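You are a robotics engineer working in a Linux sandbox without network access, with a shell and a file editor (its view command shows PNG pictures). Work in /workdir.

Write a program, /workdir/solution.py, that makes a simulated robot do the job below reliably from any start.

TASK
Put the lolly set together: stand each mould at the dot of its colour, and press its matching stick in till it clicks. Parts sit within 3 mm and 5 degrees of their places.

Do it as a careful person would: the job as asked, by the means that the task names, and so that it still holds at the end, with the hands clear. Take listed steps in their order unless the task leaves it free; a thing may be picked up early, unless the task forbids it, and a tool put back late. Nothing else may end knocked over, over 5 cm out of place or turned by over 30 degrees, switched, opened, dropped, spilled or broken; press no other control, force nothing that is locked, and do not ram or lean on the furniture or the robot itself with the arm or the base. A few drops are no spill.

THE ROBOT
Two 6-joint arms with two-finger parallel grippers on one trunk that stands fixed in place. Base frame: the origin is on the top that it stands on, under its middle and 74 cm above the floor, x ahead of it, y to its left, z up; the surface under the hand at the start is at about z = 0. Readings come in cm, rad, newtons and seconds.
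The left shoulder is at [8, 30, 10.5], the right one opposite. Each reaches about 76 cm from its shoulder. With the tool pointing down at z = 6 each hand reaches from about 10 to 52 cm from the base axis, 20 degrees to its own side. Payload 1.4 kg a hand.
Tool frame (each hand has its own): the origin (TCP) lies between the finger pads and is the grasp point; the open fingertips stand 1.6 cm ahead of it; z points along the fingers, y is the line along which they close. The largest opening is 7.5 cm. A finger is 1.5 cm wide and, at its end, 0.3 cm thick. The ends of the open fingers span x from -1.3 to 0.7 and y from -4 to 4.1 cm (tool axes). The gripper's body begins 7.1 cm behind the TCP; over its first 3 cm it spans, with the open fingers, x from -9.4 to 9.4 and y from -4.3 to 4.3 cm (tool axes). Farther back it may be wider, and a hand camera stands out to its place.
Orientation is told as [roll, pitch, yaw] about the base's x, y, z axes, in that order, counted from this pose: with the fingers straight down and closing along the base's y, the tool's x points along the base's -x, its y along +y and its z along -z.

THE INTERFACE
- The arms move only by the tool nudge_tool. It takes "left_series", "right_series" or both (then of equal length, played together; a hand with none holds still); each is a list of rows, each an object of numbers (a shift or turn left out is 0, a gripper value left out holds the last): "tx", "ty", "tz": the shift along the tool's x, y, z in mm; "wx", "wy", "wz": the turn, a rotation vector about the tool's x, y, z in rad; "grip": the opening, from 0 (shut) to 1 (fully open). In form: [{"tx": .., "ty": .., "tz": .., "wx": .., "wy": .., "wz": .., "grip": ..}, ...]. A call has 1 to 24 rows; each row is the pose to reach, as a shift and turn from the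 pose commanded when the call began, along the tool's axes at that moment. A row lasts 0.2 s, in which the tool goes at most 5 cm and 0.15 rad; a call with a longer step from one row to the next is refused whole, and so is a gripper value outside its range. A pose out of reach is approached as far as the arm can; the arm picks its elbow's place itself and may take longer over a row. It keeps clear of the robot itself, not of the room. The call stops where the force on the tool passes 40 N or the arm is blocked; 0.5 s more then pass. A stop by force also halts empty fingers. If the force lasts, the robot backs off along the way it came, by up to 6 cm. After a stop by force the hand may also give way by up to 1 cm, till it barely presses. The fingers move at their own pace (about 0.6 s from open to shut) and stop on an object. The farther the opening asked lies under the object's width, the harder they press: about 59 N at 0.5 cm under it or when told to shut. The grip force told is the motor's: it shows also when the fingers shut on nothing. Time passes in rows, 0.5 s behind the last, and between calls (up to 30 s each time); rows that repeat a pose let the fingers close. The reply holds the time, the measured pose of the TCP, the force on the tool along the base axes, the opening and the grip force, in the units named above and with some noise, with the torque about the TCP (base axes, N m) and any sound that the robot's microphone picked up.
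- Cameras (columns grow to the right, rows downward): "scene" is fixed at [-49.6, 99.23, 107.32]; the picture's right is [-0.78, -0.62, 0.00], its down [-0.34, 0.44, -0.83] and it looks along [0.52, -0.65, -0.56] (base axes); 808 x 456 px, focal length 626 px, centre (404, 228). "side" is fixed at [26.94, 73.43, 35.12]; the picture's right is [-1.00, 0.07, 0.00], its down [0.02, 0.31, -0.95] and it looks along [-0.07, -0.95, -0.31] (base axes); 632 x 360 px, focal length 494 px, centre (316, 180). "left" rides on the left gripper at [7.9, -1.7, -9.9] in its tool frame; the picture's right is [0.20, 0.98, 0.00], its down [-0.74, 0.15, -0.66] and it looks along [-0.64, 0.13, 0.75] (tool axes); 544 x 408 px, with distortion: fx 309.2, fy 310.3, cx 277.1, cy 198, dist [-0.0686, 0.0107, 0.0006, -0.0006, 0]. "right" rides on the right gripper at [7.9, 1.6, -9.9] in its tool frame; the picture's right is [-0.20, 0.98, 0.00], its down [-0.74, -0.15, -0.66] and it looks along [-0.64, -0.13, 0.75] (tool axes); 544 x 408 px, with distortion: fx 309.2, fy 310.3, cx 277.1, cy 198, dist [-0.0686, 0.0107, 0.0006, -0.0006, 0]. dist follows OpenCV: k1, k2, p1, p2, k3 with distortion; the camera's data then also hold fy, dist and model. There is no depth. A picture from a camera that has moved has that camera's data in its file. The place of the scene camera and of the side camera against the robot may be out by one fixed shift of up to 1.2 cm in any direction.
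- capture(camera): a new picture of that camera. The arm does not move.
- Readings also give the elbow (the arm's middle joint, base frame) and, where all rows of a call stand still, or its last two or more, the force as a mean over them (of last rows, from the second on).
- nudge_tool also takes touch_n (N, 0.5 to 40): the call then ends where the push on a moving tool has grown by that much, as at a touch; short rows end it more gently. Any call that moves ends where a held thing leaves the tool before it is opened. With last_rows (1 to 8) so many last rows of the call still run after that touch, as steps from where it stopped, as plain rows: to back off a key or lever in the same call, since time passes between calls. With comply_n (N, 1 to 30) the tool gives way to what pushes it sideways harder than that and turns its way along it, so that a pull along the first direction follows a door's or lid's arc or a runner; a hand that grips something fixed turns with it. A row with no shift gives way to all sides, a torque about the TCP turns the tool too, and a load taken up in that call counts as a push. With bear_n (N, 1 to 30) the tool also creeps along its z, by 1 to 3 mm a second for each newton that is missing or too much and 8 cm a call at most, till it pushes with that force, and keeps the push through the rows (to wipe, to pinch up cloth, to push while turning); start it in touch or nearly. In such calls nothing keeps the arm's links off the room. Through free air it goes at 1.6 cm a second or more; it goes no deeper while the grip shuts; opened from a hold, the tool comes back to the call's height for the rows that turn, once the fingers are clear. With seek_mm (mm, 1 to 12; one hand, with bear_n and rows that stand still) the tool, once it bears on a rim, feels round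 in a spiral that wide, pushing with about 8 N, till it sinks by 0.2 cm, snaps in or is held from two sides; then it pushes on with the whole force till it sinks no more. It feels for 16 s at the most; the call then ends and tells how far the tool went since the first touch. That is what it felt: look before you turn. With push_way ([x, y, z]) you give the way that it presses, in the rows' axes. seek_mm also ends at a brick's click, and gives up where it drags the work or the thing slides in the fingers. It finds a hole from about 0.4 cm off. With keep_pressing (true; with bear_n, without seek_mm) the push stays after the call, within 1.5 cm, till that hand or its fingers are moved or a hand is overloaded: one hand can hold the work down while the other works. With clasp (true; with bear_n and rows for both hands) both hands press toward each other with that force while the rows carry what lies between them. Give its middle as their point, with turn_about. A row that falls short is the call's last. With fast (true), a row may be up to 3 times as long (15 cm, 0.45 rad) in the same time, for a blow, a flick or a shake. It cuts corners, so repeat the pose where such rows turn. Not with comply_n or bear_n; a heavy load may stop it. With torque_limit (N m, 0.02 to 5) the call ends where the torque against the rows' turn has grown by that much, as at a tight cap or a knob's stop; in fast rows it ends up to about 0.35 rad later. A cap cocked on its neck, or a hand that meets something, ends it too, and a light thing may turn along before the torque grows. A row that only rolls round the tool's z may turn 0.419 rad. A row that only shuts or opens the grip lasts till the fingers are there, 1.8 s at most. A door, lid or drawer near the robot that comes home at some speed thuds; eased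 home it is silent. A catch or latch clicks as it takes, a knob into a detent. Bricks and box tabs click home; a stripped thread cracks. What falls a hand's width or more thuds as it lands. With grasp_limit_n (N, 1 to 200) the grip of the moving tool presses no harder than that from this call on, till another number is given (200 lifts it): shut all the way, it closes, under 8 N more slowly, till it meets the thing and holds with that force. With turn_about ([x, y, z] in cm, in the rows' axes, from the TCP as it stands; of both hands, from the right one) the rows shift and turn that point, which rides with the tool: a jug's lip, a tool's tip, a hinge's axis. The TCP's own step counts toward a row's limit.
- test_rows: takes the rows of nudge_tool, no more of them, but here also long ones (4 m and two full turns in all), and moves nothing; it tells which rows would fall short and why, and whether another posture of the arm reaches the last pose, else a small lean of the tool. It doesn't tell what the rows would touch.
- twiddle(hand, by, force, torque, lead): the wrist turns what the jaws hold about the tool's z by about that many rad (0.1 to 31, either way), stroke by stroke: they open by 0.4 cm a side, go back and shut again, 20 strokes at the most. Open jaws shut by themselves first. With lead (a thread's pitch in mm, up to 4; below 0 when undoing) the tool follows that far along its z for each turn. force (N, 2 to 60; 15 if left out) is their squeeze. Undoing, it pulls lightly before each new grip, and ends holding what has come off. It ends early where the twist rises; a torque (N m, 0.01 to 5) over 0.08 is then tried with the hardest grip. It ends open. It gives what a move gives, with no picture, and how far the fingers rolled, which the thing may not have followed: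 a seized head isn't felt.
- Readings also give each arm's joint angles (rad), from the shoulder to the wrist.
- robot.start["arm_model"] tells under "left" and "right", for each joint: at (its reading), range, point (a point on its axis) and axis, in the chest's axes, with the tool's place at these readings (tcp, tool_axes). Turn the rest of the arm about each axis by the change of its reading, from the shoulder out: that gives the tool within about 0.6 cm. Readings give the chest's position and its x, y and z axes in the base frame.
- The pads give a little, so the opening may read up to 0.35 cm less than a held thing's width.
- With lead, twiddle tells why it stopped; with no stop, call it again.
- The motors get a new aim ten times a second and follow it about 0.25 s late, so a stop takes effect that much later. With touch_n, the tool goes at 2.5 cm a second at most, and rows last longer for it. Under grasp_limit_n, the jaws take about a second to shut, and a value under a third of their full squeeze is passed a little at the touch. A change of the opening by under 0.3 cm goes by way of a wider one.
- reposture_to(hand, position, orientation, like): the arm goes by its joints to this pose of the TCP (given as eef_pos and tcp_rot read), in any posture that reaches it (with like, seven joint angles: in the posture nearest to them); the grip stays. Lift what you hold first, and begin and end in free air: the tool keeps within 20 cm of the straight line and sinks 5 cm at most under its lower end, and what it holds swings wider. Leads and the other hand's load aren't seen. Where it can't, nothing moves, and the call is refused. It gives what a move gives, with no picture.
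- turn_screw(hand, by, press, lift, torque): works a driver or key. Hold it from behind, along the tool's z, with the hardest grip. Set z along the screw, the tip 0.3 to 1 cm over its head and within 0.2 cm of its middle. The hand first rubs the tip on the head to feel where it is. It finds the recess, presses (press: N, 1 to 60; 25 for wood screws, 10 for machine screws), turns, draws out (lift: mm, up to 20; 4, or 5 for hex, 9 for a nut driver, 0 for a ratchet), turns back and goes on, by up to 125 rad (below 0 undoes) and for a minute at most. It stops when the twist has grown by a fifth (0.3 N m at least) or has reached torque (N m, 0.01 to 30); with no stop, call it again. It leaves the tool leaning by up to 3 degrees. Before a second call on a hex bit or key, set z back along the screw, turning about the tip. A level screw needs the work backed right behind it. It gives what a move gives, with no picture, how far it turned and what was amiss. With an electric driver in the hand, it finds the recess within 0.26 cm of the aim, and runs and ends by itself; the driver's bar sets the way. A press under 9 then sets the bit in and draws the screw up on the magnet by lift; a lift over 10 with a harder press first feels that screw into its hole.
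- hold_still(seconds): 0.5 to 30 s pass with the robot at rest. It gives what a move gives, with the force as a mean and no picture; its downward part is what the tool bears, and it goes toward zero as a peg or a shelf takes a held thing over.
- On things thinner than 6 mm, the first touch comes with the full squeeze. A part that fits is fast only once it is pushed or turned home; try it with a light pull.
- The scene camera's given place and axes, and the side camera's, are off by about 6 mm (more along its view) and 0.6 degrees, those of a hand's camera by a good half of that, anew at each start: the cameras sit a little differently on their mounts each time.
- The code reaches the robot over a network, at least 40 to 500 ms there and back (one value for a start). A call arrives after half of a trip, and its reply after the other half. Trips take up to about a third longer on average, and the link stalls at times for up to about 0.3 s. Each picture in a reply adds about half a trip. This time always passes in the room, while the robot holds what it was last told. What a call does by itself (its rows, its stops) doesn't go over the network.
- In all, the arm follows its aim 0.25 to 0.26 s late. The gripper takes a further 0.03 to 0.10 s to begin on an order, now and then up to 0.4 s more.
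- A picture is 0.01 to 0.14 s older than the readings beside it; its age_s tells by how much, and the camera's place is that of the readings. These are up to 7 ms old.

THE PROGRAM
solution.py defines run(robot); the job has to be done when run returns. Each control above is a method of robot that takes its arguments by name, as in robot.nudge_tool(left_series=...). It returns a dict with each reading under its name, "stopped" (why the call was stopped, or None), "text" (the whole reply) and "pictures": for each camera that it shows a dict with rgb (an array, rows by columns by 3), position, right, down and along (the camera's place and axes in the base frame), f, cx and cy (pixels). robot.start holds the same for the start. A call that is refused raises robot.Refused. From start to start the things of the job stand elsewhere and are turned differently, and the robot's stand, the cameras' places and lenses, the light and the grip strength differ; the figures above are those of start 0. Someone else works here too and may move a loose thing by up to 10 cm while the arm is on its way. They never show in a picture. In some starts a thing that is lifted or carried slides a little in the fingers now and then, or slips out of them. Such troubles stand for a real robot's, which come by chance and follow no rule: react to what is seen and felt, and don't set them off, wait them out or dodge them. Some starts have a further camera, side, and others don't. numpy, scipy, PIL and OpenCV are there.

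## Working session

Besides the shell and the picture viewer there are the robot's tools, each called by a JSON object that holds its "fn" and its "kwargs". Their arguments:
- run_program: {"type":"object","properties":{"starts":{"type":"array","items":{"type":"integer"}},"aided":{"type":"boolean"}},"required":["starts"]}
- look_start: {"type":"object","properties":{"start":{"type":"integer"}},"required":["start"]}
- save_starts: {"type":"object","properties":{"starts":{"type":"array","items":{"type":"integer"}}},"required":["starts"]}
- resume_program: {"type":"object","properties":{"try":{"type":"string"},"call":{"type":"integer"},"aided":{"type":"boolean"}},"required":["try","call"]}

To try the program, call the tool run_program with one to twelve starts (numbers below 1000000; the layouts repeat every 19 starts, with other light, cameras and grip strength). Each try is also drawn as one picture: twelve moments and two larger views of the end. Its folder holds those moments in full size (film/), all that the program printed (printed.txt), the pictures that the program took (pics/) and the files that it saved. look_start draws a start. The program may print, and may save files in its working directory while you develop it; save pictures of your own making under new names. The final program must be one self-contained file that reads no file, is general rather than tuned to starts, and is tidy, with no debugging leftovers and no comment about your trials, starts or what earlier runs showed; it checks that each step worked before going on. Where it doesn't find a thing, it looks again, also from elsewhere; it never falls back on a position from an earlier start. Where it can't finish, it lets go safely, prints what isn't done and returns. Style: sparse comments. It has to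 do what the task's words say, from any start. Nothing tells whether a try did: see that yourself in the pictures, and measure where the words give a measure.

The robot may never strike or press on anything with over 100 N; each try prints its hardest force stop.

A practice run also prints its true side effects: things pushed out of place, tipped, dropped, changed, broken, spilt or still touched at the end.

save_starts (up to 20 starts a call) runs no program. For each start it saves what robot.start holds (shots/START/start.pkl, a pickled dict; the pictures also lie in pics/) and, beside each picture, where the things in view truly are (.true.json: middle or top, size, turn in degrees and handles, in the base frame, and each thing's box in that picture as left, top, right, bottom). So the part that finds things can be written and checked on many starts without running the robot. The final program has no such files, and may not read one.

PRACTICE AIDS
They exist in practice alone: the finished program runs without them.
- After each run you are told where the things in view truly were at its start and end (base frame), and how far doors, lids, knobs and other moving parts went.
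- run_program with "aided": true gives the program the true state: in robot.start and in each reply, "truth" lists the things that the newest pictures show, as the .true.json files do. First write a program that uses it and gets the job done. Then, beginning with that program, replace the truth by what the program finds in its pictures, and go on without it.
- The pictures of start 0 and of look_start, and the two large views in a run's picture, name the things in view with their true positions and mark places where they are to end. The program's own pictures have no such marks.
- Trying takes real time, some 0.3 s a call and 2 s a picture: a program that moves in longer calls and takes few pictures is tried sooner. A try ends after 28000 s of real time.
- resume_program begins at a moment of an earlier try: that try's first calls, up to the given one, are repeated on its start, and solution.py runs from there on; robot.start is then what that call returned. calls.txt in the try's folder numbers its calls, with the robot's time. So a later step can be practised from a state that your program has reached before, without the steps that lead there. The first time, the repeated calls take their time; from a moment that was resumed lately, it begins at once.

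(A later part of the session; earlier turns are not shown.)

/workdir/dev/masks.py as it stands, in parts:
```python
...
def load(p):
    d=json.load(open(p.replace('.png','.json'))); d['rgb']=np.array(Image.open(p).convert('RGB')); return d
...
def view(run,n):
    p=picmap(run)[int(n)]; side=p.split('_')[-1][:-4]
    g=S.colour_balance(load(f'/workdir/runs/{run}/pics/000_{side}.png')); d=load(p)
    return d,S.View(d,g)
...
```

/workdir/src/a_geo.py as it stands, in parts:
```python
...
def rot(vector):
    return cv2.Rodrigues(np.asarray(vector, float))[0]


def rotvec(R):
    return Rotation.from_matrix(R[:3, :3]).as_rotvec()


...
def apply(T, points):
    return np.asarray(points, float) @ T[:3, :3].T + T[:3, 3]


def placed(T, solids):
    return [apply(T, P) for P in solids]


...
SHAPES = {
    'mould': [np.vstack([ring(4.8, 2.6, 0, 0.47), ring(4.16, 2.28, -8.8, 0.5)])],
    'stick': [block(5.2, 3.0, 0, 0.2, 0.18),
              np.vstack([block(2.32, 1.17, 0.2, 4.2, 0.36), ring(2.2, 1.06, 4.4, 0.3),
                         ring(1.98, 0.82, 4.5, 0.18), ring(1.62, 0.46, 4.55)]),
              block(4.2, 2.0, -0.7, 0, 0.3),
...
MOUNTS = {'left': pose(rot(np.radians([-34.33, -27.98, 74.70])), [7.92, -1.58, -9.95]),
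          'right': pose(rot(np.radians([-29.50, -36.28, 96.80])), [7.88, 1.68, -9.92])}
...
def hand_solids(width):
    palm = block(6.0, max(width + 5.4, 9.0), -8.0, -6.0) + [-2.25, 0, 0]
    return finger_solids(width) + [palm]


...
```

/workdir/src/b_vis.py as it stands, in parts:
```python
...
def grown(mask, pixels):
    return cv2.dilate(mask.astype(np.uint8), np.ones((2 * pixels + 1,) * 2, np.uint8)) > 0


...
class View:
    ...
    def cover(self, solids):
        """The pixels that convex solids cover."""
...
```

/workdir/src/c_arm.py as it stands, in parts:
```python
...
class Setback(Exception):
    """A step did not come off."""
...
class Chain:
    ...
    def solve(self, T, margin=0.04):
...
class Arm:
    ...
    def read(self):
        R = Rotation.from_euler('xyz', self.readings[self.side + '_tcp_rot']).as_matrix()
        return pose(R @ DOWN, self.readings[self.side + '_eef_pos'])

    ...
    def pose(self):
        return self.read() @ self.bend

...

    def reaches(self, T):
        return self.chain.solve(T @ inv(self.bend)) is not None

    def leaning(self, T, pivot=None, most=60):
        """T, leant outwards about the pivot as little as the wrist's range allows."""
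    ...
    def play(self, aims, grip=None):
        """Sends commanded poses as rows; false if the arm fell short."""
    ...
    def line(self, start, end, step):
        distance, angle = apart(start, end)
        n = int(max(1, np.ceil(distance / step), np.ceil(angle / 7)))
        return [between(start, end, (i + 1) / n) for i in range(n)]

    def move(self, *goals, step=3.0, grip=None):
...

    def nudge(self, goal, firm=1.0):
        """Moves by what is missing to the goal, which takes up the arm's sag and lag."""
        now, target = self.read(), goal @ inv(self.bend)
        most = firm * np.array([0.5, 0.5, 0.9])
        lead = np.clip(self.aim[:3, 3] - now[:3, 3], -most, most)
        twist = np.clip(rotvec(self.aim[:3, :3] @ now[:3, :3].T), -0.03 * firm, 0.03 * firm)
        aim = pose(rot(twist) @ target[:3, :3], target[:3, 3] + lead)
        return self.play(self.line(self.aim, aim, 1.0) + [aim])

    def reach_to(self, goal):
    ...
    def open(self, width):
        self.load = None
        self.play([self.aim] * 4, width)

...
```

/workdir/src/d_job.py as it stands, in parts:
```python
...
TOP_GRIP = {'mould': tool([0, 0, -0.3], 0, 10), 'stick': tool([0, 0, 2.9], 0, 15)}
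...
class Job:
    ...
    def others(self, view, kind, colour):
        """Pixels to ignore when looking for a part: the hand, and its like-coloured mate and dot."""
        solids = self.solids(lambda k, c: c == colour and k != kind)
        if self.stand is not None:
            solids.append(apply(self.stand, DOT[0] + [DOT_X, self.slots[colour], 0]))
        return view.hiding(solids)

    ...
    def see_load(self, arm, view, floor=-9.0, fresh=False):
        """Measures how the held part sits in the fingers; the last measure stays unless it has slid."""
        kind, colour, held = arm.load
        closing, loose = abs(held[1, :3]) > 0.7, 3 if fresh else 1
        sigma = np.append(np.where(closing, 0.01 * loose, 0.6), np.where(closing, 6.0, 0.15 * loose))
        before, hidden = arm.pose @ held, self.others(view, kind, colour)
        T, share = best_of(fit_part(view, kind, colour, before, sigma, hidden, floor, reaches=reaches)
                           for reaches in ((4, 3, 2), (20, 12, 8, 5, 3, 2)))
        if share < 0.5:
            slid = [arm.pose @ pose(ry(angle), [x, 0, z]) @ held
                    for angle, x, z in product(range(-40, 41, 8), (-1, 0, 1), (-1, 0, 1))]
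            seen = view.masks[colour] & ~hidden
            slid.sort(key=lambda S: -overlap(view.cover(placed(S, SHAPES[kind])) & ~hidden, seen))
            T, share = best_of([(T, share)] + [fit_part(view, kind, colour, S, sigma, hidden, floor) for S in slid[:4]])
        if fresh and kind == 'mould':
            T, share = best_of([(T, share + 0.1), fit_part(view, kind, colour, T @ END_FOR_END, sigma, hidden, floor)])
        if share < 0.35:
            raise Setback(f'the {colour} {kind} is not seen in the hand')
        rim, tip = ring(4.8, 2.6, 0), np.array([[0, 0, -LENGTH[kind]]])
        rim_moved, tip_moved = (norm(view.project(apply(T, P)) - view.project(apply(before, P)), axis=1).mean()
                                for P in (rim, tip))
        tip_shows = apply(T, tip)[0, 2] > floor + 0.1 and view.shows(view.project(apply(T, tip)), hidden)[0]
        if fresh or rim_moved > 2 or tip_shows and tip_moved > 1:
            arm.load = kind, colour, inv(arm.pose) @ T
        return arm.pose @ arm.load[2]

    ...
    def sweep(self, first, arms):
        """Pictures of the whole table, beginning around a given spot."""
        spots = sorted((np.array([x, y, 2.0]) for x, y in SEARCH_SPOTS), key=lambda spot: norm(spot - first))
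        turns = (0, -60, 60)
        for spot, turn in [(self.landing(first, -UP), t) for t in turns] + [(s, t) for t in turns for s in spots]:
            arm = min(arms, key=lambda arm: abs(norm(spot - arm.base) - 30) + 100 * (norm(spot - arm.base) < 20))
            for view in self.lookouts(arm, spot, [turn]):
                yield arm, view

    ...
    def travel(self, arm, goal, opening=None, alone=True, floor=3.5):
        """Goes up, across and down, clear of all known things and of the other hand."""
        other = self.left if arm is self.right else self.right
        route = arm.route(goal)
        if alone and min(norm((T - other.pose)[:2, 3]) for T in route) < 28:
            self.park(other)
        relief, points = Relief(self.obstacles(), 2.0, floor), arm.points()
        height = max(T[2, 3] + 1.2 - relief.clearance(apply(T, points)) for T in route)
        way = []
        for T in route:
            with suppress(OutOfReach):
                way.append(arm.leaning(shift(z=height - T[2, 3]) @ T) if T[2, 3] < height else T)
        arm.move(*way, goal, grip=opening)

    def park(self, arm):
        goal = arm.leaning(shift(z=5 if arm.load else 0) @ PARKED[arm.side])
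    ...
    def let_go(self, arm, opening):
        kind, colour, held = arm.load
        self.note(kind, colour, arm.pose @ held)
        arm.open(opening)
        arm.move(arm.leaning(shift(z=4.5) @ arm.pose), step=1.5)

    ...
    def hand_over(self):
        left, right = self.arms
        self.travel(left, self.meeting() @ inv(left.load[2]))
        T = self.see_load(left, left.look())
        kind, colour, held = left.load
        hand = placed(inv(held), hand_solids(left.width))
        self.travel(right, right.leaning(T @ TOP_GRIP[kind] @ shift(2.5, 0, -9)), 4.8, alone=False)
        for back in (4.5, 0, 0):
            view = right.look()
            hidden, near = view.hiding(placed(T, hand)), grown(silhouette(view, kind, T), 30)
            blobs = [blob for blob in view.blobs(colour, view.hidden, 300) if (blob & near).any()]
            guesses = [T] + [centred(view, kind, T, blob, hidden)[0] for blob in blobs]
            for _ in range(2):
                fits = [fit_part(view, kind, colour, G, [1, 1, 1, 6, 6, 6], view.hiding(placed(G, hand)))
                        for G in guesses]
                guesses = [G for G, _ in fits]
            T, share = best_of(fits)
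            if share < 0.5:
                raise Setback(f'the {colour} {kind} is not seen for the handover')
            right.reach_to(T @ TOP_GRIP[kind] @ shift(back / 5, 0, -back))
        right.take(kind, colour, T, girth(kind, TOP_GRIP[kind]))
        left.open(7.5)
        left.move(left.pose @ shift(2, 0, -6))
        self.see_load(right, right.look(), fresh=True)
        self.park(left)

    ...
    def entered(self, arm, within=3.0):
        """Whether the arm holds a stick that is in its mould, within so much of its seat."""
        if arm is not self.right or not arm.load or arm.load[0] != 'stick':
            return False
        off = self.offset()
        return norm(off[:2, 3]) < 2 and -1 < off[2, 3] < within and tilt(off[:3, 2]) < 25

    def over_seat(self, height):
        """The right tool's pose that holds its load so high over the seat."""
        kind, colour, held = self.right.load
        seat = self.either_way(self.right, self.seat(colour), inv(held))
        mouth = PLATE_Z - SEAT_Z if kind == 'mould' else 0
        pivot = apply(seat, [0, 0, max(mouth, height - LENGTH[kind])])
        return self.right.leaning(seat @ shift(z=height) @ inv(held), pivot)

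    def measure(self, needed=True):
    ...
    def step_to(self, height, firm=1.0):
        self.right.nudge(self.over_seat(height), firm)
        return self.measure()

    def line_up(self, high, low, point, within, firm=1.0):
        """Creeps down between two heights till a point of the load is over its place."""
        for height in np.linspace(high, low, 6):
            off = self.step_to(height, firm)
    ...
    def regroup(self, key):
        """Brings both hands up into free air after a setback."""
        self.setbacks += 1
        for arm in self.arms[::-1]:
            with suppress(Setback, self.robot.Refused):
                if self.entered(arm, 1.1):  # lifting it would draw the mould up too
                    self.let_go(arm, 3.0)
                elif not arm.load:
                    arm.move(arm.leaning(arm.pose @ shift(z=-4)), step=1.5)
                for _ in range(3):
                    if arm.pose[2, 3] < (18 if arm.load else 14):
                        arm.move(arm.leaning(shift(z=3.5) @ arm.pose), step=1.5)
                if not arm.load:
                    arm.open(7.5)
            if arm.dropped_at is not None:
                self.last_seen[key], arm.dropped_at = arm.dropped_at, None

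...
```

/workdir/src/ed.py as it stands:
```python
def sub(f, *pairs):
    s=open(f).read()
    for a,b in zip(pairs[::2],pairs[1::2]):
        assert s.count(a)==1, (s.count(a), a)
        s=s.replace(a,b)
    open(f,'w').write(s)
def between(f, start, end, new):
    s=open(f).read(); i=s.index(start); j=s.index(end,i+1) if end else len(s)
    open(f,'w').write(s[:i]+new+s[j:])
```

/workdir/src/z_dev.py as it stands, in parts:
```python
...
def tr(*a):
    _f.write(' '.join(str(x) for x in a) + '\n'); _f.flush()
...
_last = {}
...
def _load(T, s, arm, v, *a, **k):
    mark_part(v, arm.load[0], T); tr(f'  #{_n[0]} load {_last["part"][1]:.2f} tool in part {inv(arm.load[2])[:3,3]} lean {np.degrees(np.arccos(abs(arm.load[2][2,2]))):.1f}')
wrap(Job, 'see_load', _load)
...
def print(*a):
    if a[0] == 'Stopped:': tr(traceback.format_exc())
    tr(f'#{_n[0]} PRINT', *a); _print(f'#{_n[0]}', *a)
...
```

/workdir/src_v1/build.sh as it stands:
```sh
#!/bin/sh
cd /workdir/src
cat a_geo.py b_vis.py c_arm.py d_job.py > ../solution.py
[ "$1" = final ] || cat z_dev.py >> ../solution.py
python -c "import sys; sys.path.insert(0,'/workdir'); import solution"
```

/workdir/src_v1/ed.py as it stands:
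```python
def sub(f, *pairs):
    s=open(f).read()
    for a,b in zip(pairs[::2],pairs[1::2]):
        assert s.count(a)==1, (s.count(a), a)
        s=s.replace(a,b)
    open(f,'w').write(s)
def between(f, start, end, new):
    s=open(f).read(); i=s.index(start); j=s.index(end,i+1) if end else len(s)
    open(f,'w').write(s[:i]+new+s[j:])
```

```bash
cd /workdir/src; python - <<'E'
from ed import *
sub('c_arm.py',
'''    def reaches(self, T):
        return self.chain.solve(T @ inv(self.bend)) is not None
''',
'''    def reaches(self, T):
        own, other = (norm(T[:2, 3] - self.base[:2] * [1, side]) for side in (1, -1))
        return own > 10 and other > 22 and self.chain.solve(T @ inv(self.bend)) is not None
''',
'''    def nudge(self, goal, firm=1.0):
        """Moves by what is missing to the goal, which takes up the arm's sag and lag."""
        now, target = self.read(), goal @ inv(self.bend)
        most = firm * np.array([0.5, 0.5, 0.9])
        lead = np.clip(self.aim[:3, 3] - now[:3, 3], -most, most)
        twist = np.clip(rotvec(self.aim[:3, :3] @ now[:3, :3].T), -0.03 * firm, 0.03 * firm)
        aim = pose(rot(twist) @ target[:3, :3], target[:3, 3] + lead)
        return self.play(self.line(self.aim, aim, 1.0) + [aim])
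''',
'''    def ahead_of(self, target, firm):
        """The target, led by as much as the command now leads the arm, within a limit."""
        now, most = self.read(), firm * np.array([0.5, 0.5, 0.9])
        lead = np.clip(self.aim[:3, 3] - now[:3, 3], -most, most)
        twist = np.clip(rotvec(self.aim[:3, :3] @ now[:3, :3].T), -0.03 * firm, 0.03 * firm)
        return pose(rot(twist) @ target[:3, :3], target[:3, 3] + lead)

    def tare(self):
        """At rest in free air, a lead beyond the joints' friction is sag and counts no more."""
        self.aim = self.ahead_of(self.read(), 0.85)

    def nudge(self, goal, firm=1.0):
        """Moves by what is missing to the goal, which takes up the arm's sag and lag."""
        aim = self.ahead_of(goal @ inv(self.bend), firm)
        return self.play(self.line(self.aim, aim, 1.0) + [aim])
''')
sub('d_job.py',
'''        arm.move(*way, goal, grip=opening)
''','''        arm.move(*way, goal, grip=opening)
        arm.tare()
''',
'''        before, hidden = arm.pose @ held, self.others(view, kind, colour)
''','''        before, hidden = arm.pose @ held, self.others(view, kind, colour)
        if (view.cover(placed(before, SHAPES[kind])) & ~hidden).sum() < 1500:
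            return before
''',
'''        hand = placed(inv(held), hand_solids(left.width))
''','''        hand = placed(inv(held), hand_solids(left.width)) if kind == 'mould' else []
''',
'''            arm = min(arms, key=lambda arm: abs(norm(spot - arm.base) - 30) + 100 * (norm(spot - arm.base) < 20))
''','''            arm = min(arms, key=lambda arm: norm(spot - arm.base))
''',
'''        self.right.nudge(self.over_seat(height), firm)
        return self.measure()
''','''        self.right.nudge(self.over_seat(height), firm)
        off = self.measure()
        if norm(apply(off, [0, 0, -3])[:2]) > 1.3:
            raise Setback('the part is beside its place')
        return off
''',
'''        for arm in self.arms[::-1]:
            with suppress(Setback, self.robot.Refused):
                if self.entered(arm, 1.1):  # lifting it would draw the mould up too
                    self.let_go(arm, 3.0)
                elif not arm.load:
''','''        for arm in self.arms[::-1]:
            with suppress(Setback, self.robot.Refused):
                if self.entered(arm, 1.1):  # lifting it would draw the mould up too
                    self.let_go(arm, 3.0)
                elif not arm.load and arm.pose[2, 3] < 17:
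''',
'''                if not arm.load:
                    arm.open(7.5)
''','''                if not arm.load and arm.width < 7:
                    arm.open(7.5)
''')
E
python - <<'E'
import re,glob
# how much of the load shows in the failing case and in usual ones
E
awk -v a=384 -v b=432 '{n=$1; sub("#","",n); n+=0} n>=a && n<=b' ../runs/015_start41/trace.txt | cut -c1-170 | grep -v -e ' find ' -e ' stand ' | head -50; cat ../dev/ov.py; cat ../dev/masks.py
```

```text
  #384 l n=3 at [20.31  1.42  4.54] off [ 0.1  -0.11  0.63] [-0.62 -0.35 -0.16] F [ 1.1 -0.4  1. ] w 2.82 
  #385 l n=2 at [20.34  1.57  3.98] off [ 0.24 -0.08  0.71] [-0.7  -0.51 -0.24] F [0.6 0.3 1.1] w 2.82 
  #386 l n=2 at [20.27  1.5   3.92] off [ 0.3  -0.11  0.72] [-0.67 -0.61 -0.44] F [-0.2  0.7  0.8] w 2.82 
  #388 l n=5 at [20.24  1.49  3.89] off [ 0.27 -0.12  0.69] [-0.68 -0.48 -0.18] F [-0.4  0.4  0.9] w 0.3 
  #389 l n=3 at [20.05  1.86  4.88] off [ 0.08  0.25 -0.32] [ 0.61  0.16 -0.27] F [-0.2  0.7 -1.4] w 0.3 
  #390 l n=5 at [20.32  1.41  8.05] off [ 0.16  0.17 -0.16] [ 0.35  0.13 -0.24] F [-0.1 -0.3 -0.7] w 0.3 
  #391 l n=4 at [20.22  1.47 10.21] off [ 0.14  0.15 -0.34] [ 0.28  0.15 -0.31] F [ 0.6  0.1 -2.1] w 0.3 
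#392 PRINT Trying again: the red stick is not seen in the hand
#392 t=608.0 == regroup []
  #393 r n=4 at [ 21.64 -33.68  22.22] off [-0.16  0.13  0.01] [0.06 1.23 0.36] F [-0.2 -0.5 -1. ] w 7.49 
  #394 r n=4 at [ 21.65 -33.68  22.23] off [-0.15  0.13  0.02] [-0.04  1.19  0.32] F [-0.1 -1.1 -0.1] w 7.49 
  #395 l n=4 at [20.32  1.54 13.5 ] off [ 0.1   0.09 -0.24] [0.15 0.09 0.11] F [ 0.2  1.4 -1.5] w 0.3 
  #396 l n=4 at [20.4   1.61 17.17] off [0.08 0.07 0.17] [-0.62 -0.31  0.04] F [-1.1  1.5 -1.1] w 0.3 
  #397 l n=4 at [20.41  1.81 20.72] off [0.01 0.2  0.05] [-0.27 -0.22 -0.1 ] F [-0.8  0.4 -1.5] w 0.3 
#397 t=616.4 == lay_down ['left']
  #398 l n=8 at [19.26  0.15  9.01] off [0.26 0.15 0.56] [-0.65 -0.03  0.09] F [-0.3 -0.4  1.6] w 0.3 
  #399 l n=4 at [19.11 -0.08  5.27] off [ 0.11 -0.08  0.72] [-0.77 -0.04 -0.09] F [ 0.6  0.4 -0.4] w 0.3 
  #400 l n=2 at [18.99  0.15  4.44] off [0.1  0.07 0.6 ] [-0.42 -0.2  -0.09] F [-0.4  0.3  0.7] w 0.3 
  #401 l n=2 at [18.97  0.17  4.34] off [0.07 0.24 0.39] [ 0.06 -0.23 -0.09] F [-0.5  1.7  0. ] w 0.3 
  #402 l n=2 at [18.97  0.15  4.35] off [0.04 0.39 0.18] [ 0.42 -0.07  0.02] F [0.  1.1 0. ] w 0.3 
#402 t=624.2 == let_go ['left']
  #403 l n=4 at [18.93  0.12  4.36] off [0.   0.36 0.19] [ 0.42 -0.07 -0.04] F [ 0.1  0.5 -0.6] w 7.51 
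  #404 l n=5 at [19.01  0.17  8.6 ] off [ 0.08  0.05 -0.26] [ 0.4   0.1  -0.09] F [-0.2  0.9 -0.5] w 7.51 
#404 t=627.9 == grasp ['stick', 'red']
  #404 PLAN left at [ 0.47  0.   -4.58] z [-0.81  0.    0.58] y [ 0. -1.  0.] open 2.9
  #405 l n=4 at [19.08  0.15 11.28] off [ 0.12 -0.01 -0.21] [ 0.6   0.22 -0.03] F [ 0.5 -0.9 -0.9] w 2.81 
  #406 PLAN left at [ 0.47  0.   -4.57] z [-0.81  0.    0.58] y [ 0. -1.  0.] open 2.9
  #407 l n=4 at [19.32  0.59  7.52] off [ 0.14 -0.08  0.11] [ 0.14 -0.27  0.01] F [-0.3 -2.   1. ] w 2.81 
  #408 l n=2 at [19.23  0.78  7.37] off [0.19 0.03 0.07] [ 0.46 -0.5  -0.09] F [ 0.4 -2.2  0.6] w 2.81 
  #410 l n=4 at [19.34  0.43  4.65] off [ 0.12 -0.03  0.68] [-0.45 -0.98  0.03] F [-0.1 -0.9  0.3] w 2.81 
  #411 l n=2 at [19.26  0.51  3.92] off [0.17 0.01 0.63] [-0.2  -0.73  0.16] F [0.5 0.3 0.9] w 2.81 
  #413 l n=5 at [19.26  0.43  3.88] off [ 0.17 -0.07  0.59] [-0.41 -0.59 -0.29] F [-0.7  0.7  0.7] w 0.31 
  #414 l n=3 at [19.13  0.82  4.92] off [ 0.04  0.32 -0.37] [ 0.97  0.11 -0.39] F [-0.8 -0.4 -0.7] w 0.31 
  #415 l n=4 at [19.26  0.42  8.  ] off [ 0.04  0.31 -0.25] [ 0.67  0.07 -0.19] F [ 0.3  0.4 -0.9] w 0.31 
  #416 l n=4 at [19.27  0.37 10.49] off [ 0.05  0.25 -0.14] [0.56 0.14 0.01] F [ 0.1  0.7 -1.1] w 0.31 
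#417 PRINT Trying again: the red stick is not seen in the hand
#417 t=643.4 == regroup []
  #418 r n=4 at [ 20.48 -33.24  26.06] off [ 0.1   0.09 -0.04] [0.02 0.69 0.27] F [ 0.5 -1.7 -1.3] w 7.49 
  #419 r n=4 at [ 20.48 -33.24  26.07] off [ 0.1   0.09 -0.03] [0.02 0.69 0.27] F [-0.6 -0.5 -1.2] w 7.49 
  #420 l n=4 at [19.35  0.52 13.84] off [ 0.08  0.17 -0.17] [0.3  0.04 0.08] F [ 0.   1.7 -1.7] w 0.31 
  #421 l n=4 at [19.41  0.62 17.58] off [0.06 0.1  0.24] [-0.75 -0.3  -0.03] F [-0.8  2.9 -2.7] w 0.31 
  #422 l n=4 at [19.52  0.68 21.34] off [0.11 0.06 0.26] [-0.2  -0.11 -0.  ] F [ 0.   0.  -0.1] w 0.31 
#422 t=651.7 == hand_over []
  #423 l n=13 at [24.11  2.8  14.8 ] off [ 0.11 -0.07  0.19] [0.41 0.21 0.08] F [ 1.  -1.2  0.7] w 0.31 
#424 PRINT Trying again: the red stick is not seen in the hand
#424 t=655.1 == regroup []
  #425 TEXT None ['right hand out of reach, approached as far as the arm can: row 5 (row 5: joint 4 at its end (1 is at the shoulder); short by 0.5 cm and 0.052 rad)']
  #425 r n=7 at [ 19.18 -32.86  28.92] off [ 0.72 -0.11 -0.6 ] [2.38 8.79 0.26] F [ 0.3 -1.  -1.1] w 7.49 
  #426 r n=4 at [ 19.18 -32.85  28.92] off [0.   0.01 0.  ] [0. 0. 0.] F [ 0.  -0.4  1. ] w 7.49 
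  #427 l n=4 at [24.09  2.93 18.05] off [-0.02  0.11 -0.23] [ 0.23  0.24 -0.12] F [-0.7  0.1 -1. ] w 0.31 
import sys,cv2,numpy as np,glob
# ov.py run cols scale [x,y,w,h] n...
run=glob.glob(f'/workdir/runs/{sys.argv[1]}*')[0]; cols=int(sys.argv[2]); sc=float(sys.argv[3]); rest=sys.argv[4:]
box=None
if ',' in rest[0]: box=[2*int(x) for x in rest[0].split(',')]; rest=rest[1:]
ims=[]
for n in rest:
    a=cv2.imread(f'{run}/ov/{int(n):03d}.jpg')
    if box: a=a[box[1]:box[1]+box[3],box[0]:box[0]+box[2]]
    a=cv2.resize(a,None,fx=sc/2,fy=sc/2,interpolation=cv2.INTER_AREA if sc<2 else cv2.INTER_CUBIC)
    cv2.putText(a,n,(4,14),0,.5,(0,0,0),3);cv2.putText(a,n,(4,14),0,.5,(255,255,255),1); ims.append(a)
h=max(a.shape[0] for a in ims); w=max(a.shape[1] for a in ims)
M=np.zeros(((len(ims)+cols-1)//cols*h,cols*w,3),np.uint8)
for i,a in enumerate(ims): M[i//cols*h:i//cols*h+a.shape[0], i%cols*w:i%cols*w+a.shape[1]]=a
cv2.imwrite('/workdir/v/a.png',M)
import sys, json, numpy as np, cv2, glob, os
sys.path.insert(0,'/workdir')
import solution as S
from PIL import Image
def load(p):
    d=json.load(open(p.replace('.png','.json'))); d['rgb']=np.array(Image.open(p).convert('RGB')); return d
def picmap(run):
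    ov=sorted(int(os.path.basename(f)[:-4]) for f in glob.glob(f'/workdir/runs/{run}/ov/*.jpg'))
    pics=sorted((f for f in glob.glob(f'/workdir/runs/{run}/pics/*.png') if not os.path.basename(f).startswith('000')), key=lambda f:int(os.path.basename(f).split('_')[0]))
    assert len(ov)==len(pics),(len(ov),len(pics))
    return dict(zip(ov,pics))
def view(run,n):
    p=picmap(run)[int(n)]; side=p.split('_')[-1][:-4]
    g=S.colour_balance(load(f'/workdir/runs/{run}/pics/000_{side}.png')); d=load(p)
    return d,S.View(d,g)
if __name__=='__main__':
    run=sys.argv[1]; out=[]
    for n in sys.argv[2:]:
        d,v=view(run,n); m=np.zeros_like(d['rgb'])
        for c,col in dict(red=(255,0,0),yellow=(255,255,0),green=(0,255,0),blue=(0,0,255)).items(): m[v.masks[c]]=col
        out.append(np.hstack([d['rgb'],m]))
    Image.fromarray(np.vstack(out)).save('/workdir/v/a.png')
```

```bash
cd /workdir/src; python - <<'E'
from ed import *
sub('z_dev.py', '''tr(f'  #{_n[0]} load {_last["part"][1]:.2f} tool''', '''tr(f'  #{_n[0]} load {_last["part"][1]:.2f} px {(v.cover(placed(T, SHAPES[arm.load[0]])) & ~v.hidden).sum()} tool''')
E
./build.sh; cd ..; python - <<'E'
import sys; sys.path.insert(0,'dev')
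import numpy as np, solution as S
from masks import view
d,v=view('015_start41',392)
for name,kind,grip,w in [('blade flat','stick',np.array([[0,0,-.81,.47],[0,-1,0,0],[0,0,.58,-4.58],[0,0,0,1.]]),.3),('top stick','stick',S.TOP_GRIP['stick'],1.1),('top mould','mould',S.TOP_GRIP['mould'],2.5)]:
  for flip in (1,-1):
    g=grip.copy(); g[:3,1]*=flip; g[:3,0]=np.cross(g[:3,1],g[:3,2])
    for side in ('left','right'):
        v.T=S.MOUNTS[side]; hid=S.grown(v.cover(S.hand_solids(w)),2)
        print(name,flip,side,(v.cover(S.placed(np.linalg.inv(g),S.SHAPES[kind]))&~hid).sum())
E
```

```text
blade flat 1 left 781
blade flat 1 right 878
blade flat -1 left 6220
blade flat -1 right 6275
top stick 1 left 6144
top stick 1 right 6169
top stick -1 left 4264
top stick -1 right 4260
top mould 1 left 9751
top mould 1 right 9755
top mould -1 left 7567
top mould -1 right 7575
```

{"fn": "run_program", "kwargs": {"starts": [47,48,49,50,51,52,53,54,55,56], "aided": true}}

```text
start 47: the program ran to its end; ended at 791 s after 448 calls; force stops 0; side effects: none; picture: runs/016_start47/film.png
truly, at the start (base frame, cm): lolly stand middle [37.4, -20.2, 3.2], turned -125.0 degrees; red lolly mould middle [42.7, 8.3, 2.0], turned -93.0 degrees; yellow lolly mould middle [33.3, 21.2, 2.0], turned -93.0 degrees; green lolly mould middle [32.7, 8.8, 2.0], turned -93.0 degrees; blue lolly mould middle [43.3, 20.7, 2.0], turned -93.0 degrees; red lolly stick middle [34.4, -47.9, 7.0], turned -105.0 degrees; yellow lolly stick middle [46.4, -51.0, 7.0], turned -105.0 degrees; green lolly stick middle [28.4, -46.3, 7.0], turned -105.0 degrees; blue lolly stick middle [40.4, -49.5, 7.0], turned -105.0 degrees; mould board middle [38.0, 14.8, 0.4], turned -93.0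 degrees; stick board middle [37.4, -48.7, 3.4], turned -105.0 degrees; wooden tray middle [40.0, 62.2, 1.3], turned -90.0 degrees; folded green t-shirt middle [11.6, 60.8, 3.0], turned -89.0 degrees; folded green t-shirt middle [12.1, 61.3, 1.0], turned -91.0 degrees
truly, at the end (base frame, cm): lolly stand middle [37.5, -20.2, 3.2], turned -125.0 degrees; red lolly mould middle [42.0, -13.8, 5.3], turned -125.0 degrees; yellow lolly mould middle [38.9, -18.0, 5.3], turned -125.0 degrees; green lolly mould middle [36.0, -22.3, 5.3], turned -125.0 degrees; blue lolly mould middle [33.0, -26.6, 5.3], turned -125.0 degrees; red lolly stick middle [41.9, -13.8, 9.2], turned -125.0 degrees; yellow lolly stick middle [39.0, -18.1, 9.2], turned -125.0 degrees; green lolly stick middle [36.0, -22.3, 9.2], turned -125.0 degrees; blue lolly stick middle [33.1, -26.6, 9.2], turned -125.0 degrees; stick board middle [37.4, -48.7, 3.4], turned -105.0 degrees; mould board middle [38.0, 14.8, 0.4], turned -93.0 degrees; folded green t-shirt middle [11.6, 60.8, 3.0], turned -89.0 degrees; folded green t-shirt middle [12.1, 61.3, 1.0], turned -91.0 degrees; wooden tray middle [40.0, 62.2, 1.3], turned -90.0 degrees; lolly set leaflet middle [61.2, -13.7, 13.3], turned -90.0 degrees
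#78 Trying again: the yellow mould has moved
#267 INJECT ('stick', 'red') right [ 41. -14.  20.]
#268 Trying again: a part has slipped out of the right hand
#447 The lolly set is together.
#447 calls 447 cpu 89

start 48: the program ran to its end; ended at 1585 s after 918 calls; force stops 0; side effects: none; picture: runs/016_start48/film.png
truly, at the start (base frame, cm): lolly stand middle [36.9, -19.4, 3.2], turned -70.0 degrees; red lolly mould middle [42.0, 8.9, 2.0], turned -91.0 degrees; yellow lolly mould middle [32.3, 21.6, 2.0], turned -91.0 degrees; green lolly mould middle [32.0, 9.2, 2.0], turned -91.0 degrees; blue lolly mould middle [42.3, 21.3, 2.0], turned -91.0 degrees; red lolly stick middle [33.7, -45.7, 7.0], turned -81.0 degrees; yellow lolly stick middle [45.9, -43.7, 7.0], turned -81.0 degrees; green lolly stick middle [27.1, -46.6, 7.0], turned -79.0 degrees; blue lolly stick middle [39.8, -44.7, 7.0], turned -81.0 degrees; mould board middle [37.1, 15.3, 0.4], turned -91.0 degrees; stick board middle [36.7, -45.1, 3.4], turned -81.0 degrees; wooden tray middle [40.0, 62.2, 1.3], turned -90.0 degrees; folded green t-shirt middle [11.6, 60.8, 3.0], turned -89.0 degrees; folded green t-shirt middle [12.1, 61.3, 1.0], turned -91.0 degrees
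truly, at the end (base frame, cm): lolly stand middle [36.9, -19.4, 3.2], turned -70.0 degrees; red lolly mould middle [34.3, -12.0, 5.3], turned -70.0 degrees; yellow lolly mould middle [36.1, -17.0, 5.3], turned -70.0 degrees; green lolly mould middle [37.8, -21.8, 5.3], turned -70.0 degrees; blue lolly mould middle [39.6, -26.8, 5.3], turned -70.0 degrees; red lolly stick middle [34.3, -12.0, 9.2], turned -70.0 degrees; yellow lolly stick middle [36.2, -17.0, 9.2], turned -71.0 degrees; green lolly stick middle [37.9, -21.8, 9.2], turned -70.0 degrees; blue lolly stick middle [39.6, -26.8, 9.2], turned -71.0 degrees; stick board middle [36.7, -45.1, 3.4], turned -81.0 degrees; mould board middle [37.1, 15.3, 0.4], turned -91.0 degrees; folded green t-shirt middle [11.6, 60.8, 3.0], turned -89.0 degrees; folded green t-shirt middle [12.1, 61.3, 1.0], turned -91.0 degrees; wooden tray middle [40.0, 62.2, 1.3], turned -90.0 degrees
#193 INJECT ('mould', 'green') right [ 38. -22.  12.]
#194 Trying again: a part has slipped out of the right hand
#322 INJECT ('stick', 'red') right [ 34. -12.  20.]
#323 Trying again: a part has slipped out of the right hand
#472 Trying again: the red stick is not found
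#615 Trying again: the red stick is not found
#916 The lolly set is together.
#916 calls 916 cpu 225

start 49: the program ran to its end; ended at 588 s after 430 calls; force stops 0; side effects: none; picture: runs/016_start49/film.png
truly, at the start (base frame, cm): lolly stand middle [34.2, -16.4, 3.2], turned -90.0 degrees; red lolly mould middle [42.9, 8.4, 2.0], turned -91.0 degrees; yellow lolly mould middle [33.2, 21.0, 2.0], turned -91.0 degrees; green lolly mould middle [32.9, 8.6, 2.0], turned -91.0 degrees; blue lolly mould middle [43.2, 20.8, 2.0], turned -91.0 degrees; red lolly stick middle [34.1, -46.3, 7.0], turned -61.0 degrees; yellow lolly stick middle [44.9, -40.3, 7.0], turned -61.0 degrees; green lolly stick middle [28.7, -49.3, 7.0], turned -61.0 degrees; blue lolly stick middle [39.5, -43.3, 7.0], turned -61.0 degrees; mould board middle [38.0, 14.7, 0.4], turned -91.0 degrees; stick board middle [36.8, -44.8, 3.4], turned -61.0 degrees; wooden tray middle [40.0, 62.2, 1.3], turned -90.0 degrees; folded green t-shirt middle [11.6, 60.8, 3.0], turned -89.0 degrees; folded green t-shirt middle [12.1, 61.3, 1.0], turned -91.0 degrees
truly, at the end (base frame, cm): lolly stand middle [34.2, -16.3, 3.2], turned -90.0 degrees; red lolly mould middle [34.2, -8.5, 5.3], turned -90.0 degrees; yellow lolly mould middle [34.3, -13.7, 5.3], turned -90.0 degrees; green lolly mould middle [34.2, -18.9, 5.3], turned -90.0 degrees; blue lolly mould middle [34.2, -24.1, 5.3], turned -90.0 degrees; red lolly stick middle [34.2, -8.5, 9.2], turned -90.0 degrees; yellow lolly stick middle [34.3, -13.7, 9.2], turned -90.0 degrees; green lolly stick middle [34.2, -18.9, 9.2], turned -90.0 degrees; blue lolly stick middle [34.2, -24.1, 9.2], turned -90.0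 degrees; stick board middle [36.8, -44.8, 3.4], turned -61.0 degrees; mould board middle [38.0, 14.7, 0.4], turned -91.0 degrees; folded green t-shirt middle [11.6, 60.8, 3.0], turned -89.0 degrees; folded green t-shirt middle [12.1, 61.3, 1.0], turned -91.0 degrees; wooden tray middle [40.0, 62.2, 1.3], turned -90.0 degrees; lolly set leaflet middle [63.1, -19.2, 13.3], turned -91.0 degrees
#263 INJECT ('stick', 'red') right [35. -9. 18.]
#264 Trying again: a part has slipped out of the right hand
#429 The lolly set is together.
#429 calls 429 cpu 63

start 50: the program ran to its end; ended at 641 s after 482 calls; force stops 0; side effects: none; picture: runs/016_start50/film.png
truly, at the start (base frame, cm): lolly stand middle [38.7, -14.6, 3.2], turned -84.0 degrees; red lolly mould middle [42.9, 8.2, 2.0], turned -92.0 degrees; yellow lolly mould middle [33.4, 21.0, 2.0], turned -92.0 degrees; green lolly mould middle [32.9, 8.6, 2.0], turned -92.0 degrees; blue lolly mould middle [43.3, 20.6, 2.0], turned -92.0 degrees; red lolly stick middle [33.5, -47.3, 7.0], turned -97.0 degrees; yellow lolly stick middle [45.8, -48.9, 7.0], turned -97.0 degrees; green lolly stick middle [27.4, -46.6, 7.0], turned -97.0 degrees; blue lolly stick middle [39.7, -48.1, 7.0], turned -97.0 degrees; mould board middle [38.1, 14.6, 0.4], turned -92.0 degrees; stick board middle [36.6, -47.7, 3.4], turned -97.0 degrees; wooden tray middle [40.0, 62.2, 1.3], turned -90.0 degrees; folded green t-shirt middle [11.6, 60.8, 3.0], turned -89.0 degrees
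truly, at the end (base frame, cm): lolly stand middle [38.7, -14.6, 3.2], turned -84.0 degrees; red lolly mould middle [37.9, -6.8, 5.3], turned -84.0 degrees; yellow lolly mould middle [38.4, -12.1, 5.3], turned -84.0 degrees; green lolly mould middle [39.0, -17.1, 5.3], turned -84.0 degrees; blue lolly mould middle [39.4, -22.3, 5.3], turned -84.0 degrees; red lolly stick middle [37.9, -6.8, 9.2], turned -85.0 degrees; yellow lolly stick middle [38.4, -12.1, 9.2], turned -85.0 degrees; green lolly stick middle [39.0, -17.2, 9.2], turned -84.0 degrees; blue lolly stick middle [39.4, -22.4, 9.2], turned -84.0 degrees; stick board middle [36.6, -47.7, 3.4], turned -97.0 degrees; mould board middle [38.1, 14.6, 0.4], turned -92.0 degrees; folded green t-shirt middle [11.6, 60.8, 3.0], turned -89.0 degrees; wooden tray middle [40.0, 62.2, 1.3], turned -90.0 degrees; lolly set leaflet middle [61.9, -14.6, 13.3], turned -87.0 degrees
#22 INJECT ('mould', 'red') left [43. 10.  5.]
#23 Trying again: the left arm was stopped: injected
#53 INJECT ('mould', 'red') right [38. -7. 14.]
#54 Trying again: a part has slipped out of the right hand
#318 INJECT ('stick', 'red') right [38. -7. 13.]
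#319 Trying again: the right arm was stopped: injected
#479 The lolly set is together.
#479 calls 479 cpu 63

start 51: the simulator could not run this start; take another

start 52: the program ran to its end; ended at 743 s after 594 calls; force stops 0; side effects: none; picture: runs/016_start52/film.png
truly, at the start (base frame, cm): lolly stand middle [38.5, -19.4, 3.2], turned -79.0 degrees; red lolly mould middle [40.0, 8.8, 2.0], turned -91.0 degrees; yellow lolly mould middle [30.1, 21.4, 2.0], turned -91.0 degrees; green lolly mould middle [30.0, 9.0, 2.0], turned -91.0 degrees; blue lolly mould middle [40.1, 21.2, 2.0], turned -91.0 degrees; red lolly stick middle [35.5, -48.8, 7.0], turned -84.0 degrees; yellow lolly stick middle [47.9, -47.5, 7.0], turned -84.0 degrees; green lolly stick middle [29.4, -49.4, 7.0], turned -84.0 degrees; blue lolly stick middle [41.7, -48.1, 7.0], turned -84.0 degrees; mould board middle [35.1, 15.1, 0.4], turned -91.0 degrees; stick board middle [38.6, -48.5, 3.4], turned -84.0 degrees; wooden tray middle [40.0, 62.2, 1.3], turned -90.0 degrees
truly, at the end (base frame, cm): lolly stand middle [38.5, -19.4, 3.2], turned -79.0 degrees; red lolly mould middle [37.0, -11.7, 5.3], turned -79.0 degrees; yellow lolly mould middle [38.1, -16.8, 5.3], turned 101.0 degrees; green lolly mould middle [39.1, -21.9, 5.3], turned -79.0 degrees; blue lolly mould middle [40.1, -27.0, 5.3], turned -79.0 degrees; red lolly stick middle [37.1, -11.7, 9.2], turned -79.0 degrees; yellow lolly stick middle [38.1, -16.8, 9.2], turned -79.0 degrees; green lolly stick middle [39.0, -21.9, 9.2], turned -79.0 degrees; blue lolly stick middle [40.1, -27.0, 9.1], turned -79.0 degrees; stick board middle [38.6, -48.4, 3.4], turned -84.0 degrees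; mould board middle [35.1, 15.1, 0.4], turned -91.0 degrees; wooden tray middle [40.0, 62.2, 1.3], turned -90.0 degrees; lolly set leaflet middle [59.9, -12.6, 13.3], turned -93.0 degrees
#61 INJECT ('mould', 'red') right [ 37. -12.  10.]
#62 Trying again: the right arm was stopped: injected
#129 INJECT ('mould', 'yellow') right [ 38. -17.  18.]
#130 Trying again: a part has slipped out of the right hand
#400 INJECT ('stick', 'yellow') right [ 38. -17.  12.]
#401 Trying again: the right arm was stopped: injected
#436 Trying again: the yellow stick is not home
#469 Trying again: the yellow stick is not home
#591 The lolly set is together.
#591 calls 591 cpu 77

start 53: the program ran to its end; ended at 812 s after 525 calls; force stops 0; side effects: none; picture: runs/016_start53/film.png
truly, at the start (base frame, cm): lolly stand middle [38.9, -17.9, 3.2], turned -112.0 degrees; red lolly mould middle [42.3, 9.0, 2.0], turned -86.0 degrees; yellow lolly mould middle [31.5, 20.7, 2.0], turned -86.0 degrees; green lolly mould middle [32.4, 8.4, 2.0], turned -86.0 degrees; blue lolly mould middle [41.5, 21.4, 2.0], turned -86.0 degrees; red lolly stick middle [34.0, -44.5, 7.0], turned -106.0 degrees; yellow lolly stick middle [45.9, -48.0, 7.0], turned -106.0 degrees; green lolly stick middle [28.1, -42.8, 7.0], turned -106.0 degrees; blue lolly stick middle [40.0, -46.3, 7.0], turned -106.0 degrees; mould board middle [36.9, 14.9, 0.4], turned -86.0 degrees; stick board middle [37.0, -45.4, 3.4], turned -106.0 degrees; wooden tray middle [40.0, 62.2, 1.3], turned -90.0 degrees; folded green t-shirt middle [11.6, 60.8, 3.0], turned -89.0 degrees; folded green t-shirt middle [12.1, 61.3, 1.0], turned -91.0 degrees
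truly, at the end (base frame, cm): lolly stand middle [38.9, -17.8, 3.2], turned -112.0 degrees; red lolly mould middle [41.8, -10.6, 5.3], turned -112.0 degrees; yellow lolly mould middle [40.0, -15.4, 5.3], turned -112.0 degrees; green lolly mould middle [37.9, -20.2, 5.3], turned -112.0 degrees; blue lolly mould middle [36.1, -25.0, 5.3], turned -112.0 degrees; red lolly stick middle [41.8, -10.6, 9.2], turned -112.0 degrees; yellow lolly stick middle [40.0, -15.4, 9.2], turned -112.0 degrees; green lolly stick middle [37.9, -20.2, 9.2], turned -112.0 degrees; blue lolly stick middle [36.1, -25.0, 9.1], turned -112.0 degrees; stick board middle [37.0, -45.4, 3.4], turned -106.0 degrees; mould board middle [37.0, 14.9, 0.4], turned -86.0 degrees; folded green t-shirt middle [11.6, 60.8, 3.0], turned -89.0 degrees; folded green t-shirt middle [12.1, 61.3, 1.0], turned -91.0 degrees; wooden tray middle [40.0, 62.2, 1.3], turned -90.0 degrees
#84 INJECT ('mould', 'yellow') left [31. 17. 10.]
#85 Trying again: a part has slipped out of the left hand
#139 INJECT ('mould', 'yellow') right [ 33. -16.  22.]
#140 Trying again: a part has slipped out of the right hand
#365 INJECT ('stick', 'red') right [ 34. -44.  11.]
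#366 Trying again: the right arm was stopped: injected
#522 The lolly set is together.
#522 calls 522 cpu 73

start 54: the program ran to its end; ended at 646 s after 468 calls; force stops 0; side effects: none; picture: runs/016_start54/film.png
truly, at the start (base frame, cm): lolly stand middle [33.4, -16.2, 3.2], turned -76.0 degrees; red lolly mould middle [43.6, 9.2, 2.0], turned -91.0 degrees; yellow lolly mould middle [33.9, 21.8, 2.0], turned -91.0 degrees; green lolly mould middle [33.7, 9.4, 2.0], turned -91.0 degrees; blue lolly mould middle [43.9, 21.6, 2.0], turned -91.0 degrees; red lolly stick middle [33.4, -42.6, 7.0], turned -99.0 degrees; yellow lolly stick middle [45.6, -44.6, 7.0], turned -99.0 degrees; green lolly stick middle [27.3, -41.6, 7.0], turned -99.0 degrees; blue lolly stick middle [39.5, -43.6, 7.0], turned -99.0 degrees; mould board middle [38.8, 15.5, 0.4], turned -91.0 degrees; stick board middle [36.5, -43.1, 3.4], turned -99.0 degrees; wooden tray middle [40.0, 62.2, 1.3], turned -90.0 degrees; folded green t-shirt middle [11.6, 60.8, 3.0], turned -89.0 degrees; folded green t-shirt middle [12.1, 61.3, 1.0], turned -91.0 degrees
truly, at the end (base frame, cm): lolly stand middle [33.4, -16.3, 3.2], turned -76.0 degrees; red lolly mould middle [31.5, -8.6, 5.3], turned -76.0 degrees; yellow lolly mould middle [32.8, -13.7, 5.3], turned -76.0 degrees; green lolly mould middle [34.0, -18.7, 5.3], turned -76.0 degrees; blue lolly mould middle [35.4, -23.7, 5.3], turned -75.0 degrees; red lolly stick middle [31.5, -8.6, 9.2], turned -75.0 degrees; yellow lolly stick middle [32.8, -13.7, 9.2], turned -76.0 degrees; green lolly stick middle [34.1, -18.7, 9.2], turned -76.0 degrees; blue lolly stick middle [35.4, -23.7, 9.2], turned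 -76.0 degrees; stick board middle [36.5, -43.1, 3.4], turned -99.0 degrees; mould board middle [38.8, 15.5, 0.4], turned -91.0 degrees; folded green t-shirt middle [11.6, 60.8, 3.0], turned -89.0 degrees; folded green t-shirt middle [12.1, 61.3, 1.0], turned -91.0 degrees; wooden tray middle [40.0, 62.2, 1.3], turned -90.0 degrees; lolly set leaflet middle [63.0, -17.7, 13.3], turned -89.0 degrees
#65 INJECT ('mould', 'red') right [32. -9. 12.]
#66 Trying again: a part has slipped out of the right hand
#288 INJECT ('stick', 'red') right [ 33. -42.  14.]
#289 Trying again: a part has slipped out of the right hand
#466 The lolly set is together.
#466 calls 466 cpu 75

start 55: the program ran to its end; ended at 640 s after 460 calls; force stops 0; side effects: none; picture: runs/016_start55/film.png
truly, at the start (base frame, cm): lolly stand middle [32.0, -12.9, 3.2], turned -81.0 degrees; red lolly mould middle [41.7, 9.1, 2.0], turned -92.0 degrees; yellow lolly mould middle [32.1, 21.7, 2.0], turned -92.0 degrees; green lolly mould middle [31.7, 9.3, 2.0], turned -92.0 degrees; blue lolly mould middle [42.1, 21.5, 2.0], turned -92.0 degrees; red lolly stick middle [33.7, -41.7, 7.0], turned -101.0 degrees; yellow lolly stick middle [45.9, -44.0, 7.0], turned -101.0 degrees; green lolly stick middle [27.6, -40.6, 7.0], turned -101.0 degrees; blue lolly stick middle [39.8, -42.8, 7.0], turned -101.0 degrees; mould board middle [36.9, 15.4, 0.4], turned -92.0 degrees; stick board middle [36.7, -42.3, 3.4], turned -101.0 degrees; wooden tray middle [40.0, 62.2, 1.3], turned -90.0 degrees; folded green t-shirt middle [11.6, 60.8, 3.0], turned -89.0 degrees; folded green t-shirt middle [12.1, 61.3, 1.0], turned -91.0 degrees; lolly set leaflet middle [61.8, -9.5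, 13.3], turned -89.0 degrees
truly, at the end (base frame, cm): lolly stand middle [32.0, -12.9, 3.2], turned -81.0 degrees; red lolly mould middle [30.8, -5.1, 5.3], turned -81.0 degrees; yellow lolly mould middle [31.6, -10.3, 5.3], turned -81.0 degrees; green lolly mould middle [32.5, -15.4, 5.3], turned -81.0 degrees; blue lolly mould middle [33.2, -20.5, 5.3], turned -81.0 degrees; red lolly stick middle [30.8, -5.1, 9.2], turned -81.0 degrees; yellow lolly stick middle [31.6, -10.2, 9.2], turned -82.0 degrees; green lolly stick middle [32.4, -15.4, 9.2], turned -81.0 degrees; blue lolly stick middle [33.3, -20.5, 9.2], turned -81.0 degrees; stick board middle [36.7, -42.3, 3.4], turned -101.0 degrees; mould board middle [36.9, 15.4, 0.4], turned -92.0 degrees; folded green t-shirt middle [11.6, 60.8, 3.0], turned -89.0 degrees; folded green t-shirt middle [12.1, 61.3, 1.0], turned -91.0 degrees; wooden tray middle [40.0, 62.2, 1.3], turned -90.0 degrees
#88 INJECT ('mould', 'yellow') left [24.  5. 14.]
#89 Trying again: a part has slipped out of the left hand
#312 INJECT ('stick', 'yellow') right [ 46. -44.  15.]
#313 Trying again: a part has slipped out of the right hand
#458 The lolly set is together.
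#458 calls 458 cpu 70

start 56: the program ran to its end; ended at 786 s after 561 calls; force stops 0; side effects: none; picture: runs/016_start56/film.png
truly, at the start (base frame, cm): lolly stand middle [38.6, -19.2, 3.2], turned -65.0 degrees; red lolly mould middle [41.1, 8.9, 2.0], turned -93.0 degrees; yellow lolly mould middle [31.7, 21.7, 2.0], turned -93.0 degrees; green lolly mould middle [31.1, 9.3, 2.0], turned -93.0 degrees; blue lolly mould middle [41.7, 21.3, 2.0], turned -93.0 degrees; red lolly stick middle [34.3, -46.5, 7.0], turned -66.0 degrees; yellow lolly stick middle [45.5, -41.5, 7.0], turned -66.0 degrees; green lolly stick middle [28.5, -49.0, 7.0], turned -66.0 degrees; blue lolly stick middle [39.9, -44.0, 7.0], turned -66.0 degrees; mould board middle [36.4, 15.3, 0.4], turned -93.0 degrees; stick board middle [37.0, -45.2, 3.4], turned -66.0 degrees; wooden tray middle [40.0, 62.2, 1.3], turned -90.0 degrees
truly, at the end (base frame, cm): lolly stand middle [38.7, -19.3, 3.2], turned -65.0 degrees; red lolly mould middle [35.4, -12.2, 5.3], turned -65.0 degrees; yellow lolly mould middle [37.6, -16.9, 5.3], turned -65.0 degrees; green lolly mould middle [39.7, -21.6, 5.3], turned -65.0 degrees; blue lolly mould middle [41.9, -26.4, 5.3], turned -65.0 degrees; red lolly stick middle [35.4, -12.2, 9.2], turned -66.0 degrees; yellow lolly stick middle [37.6, -16.9, 9.2], turned -66.0 degrees; green lolly stick middle [39.7, -21.7, 9.2], turned -65.0 degrees; blue lolly stick middle [42.0, -26.4, 9.2], turned -65.0 degrees; stick board middle [37.0, -45.2, 3.4], turned -66.0 degrees; mould board middle [36.4, 15.3, 0.4], turned -93.0 degrees; wooden tray middle [40.0, 62.2, 1.3], turned -90.0 degrees; lolly set leaflet middle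 [60.5, -11.2, 13.3], turned -90.0 degrees
#171 INJECT ('mould', 'green') right [31. -9. 19.]
#172 Trying again: a part has slipped out of the right hand
#222 INJECT ('mould', 'green') right [30. -5. 19.]
#223 Trying again: a part has slipped out of the right hand
#418 INJECT ('stick', 'yellow') right [ 45. -41.  16.]
#419 Trying again: a part has slipped out of the right hand
#558 The lolly set is together.
#558 calls 558 cpu 85
```

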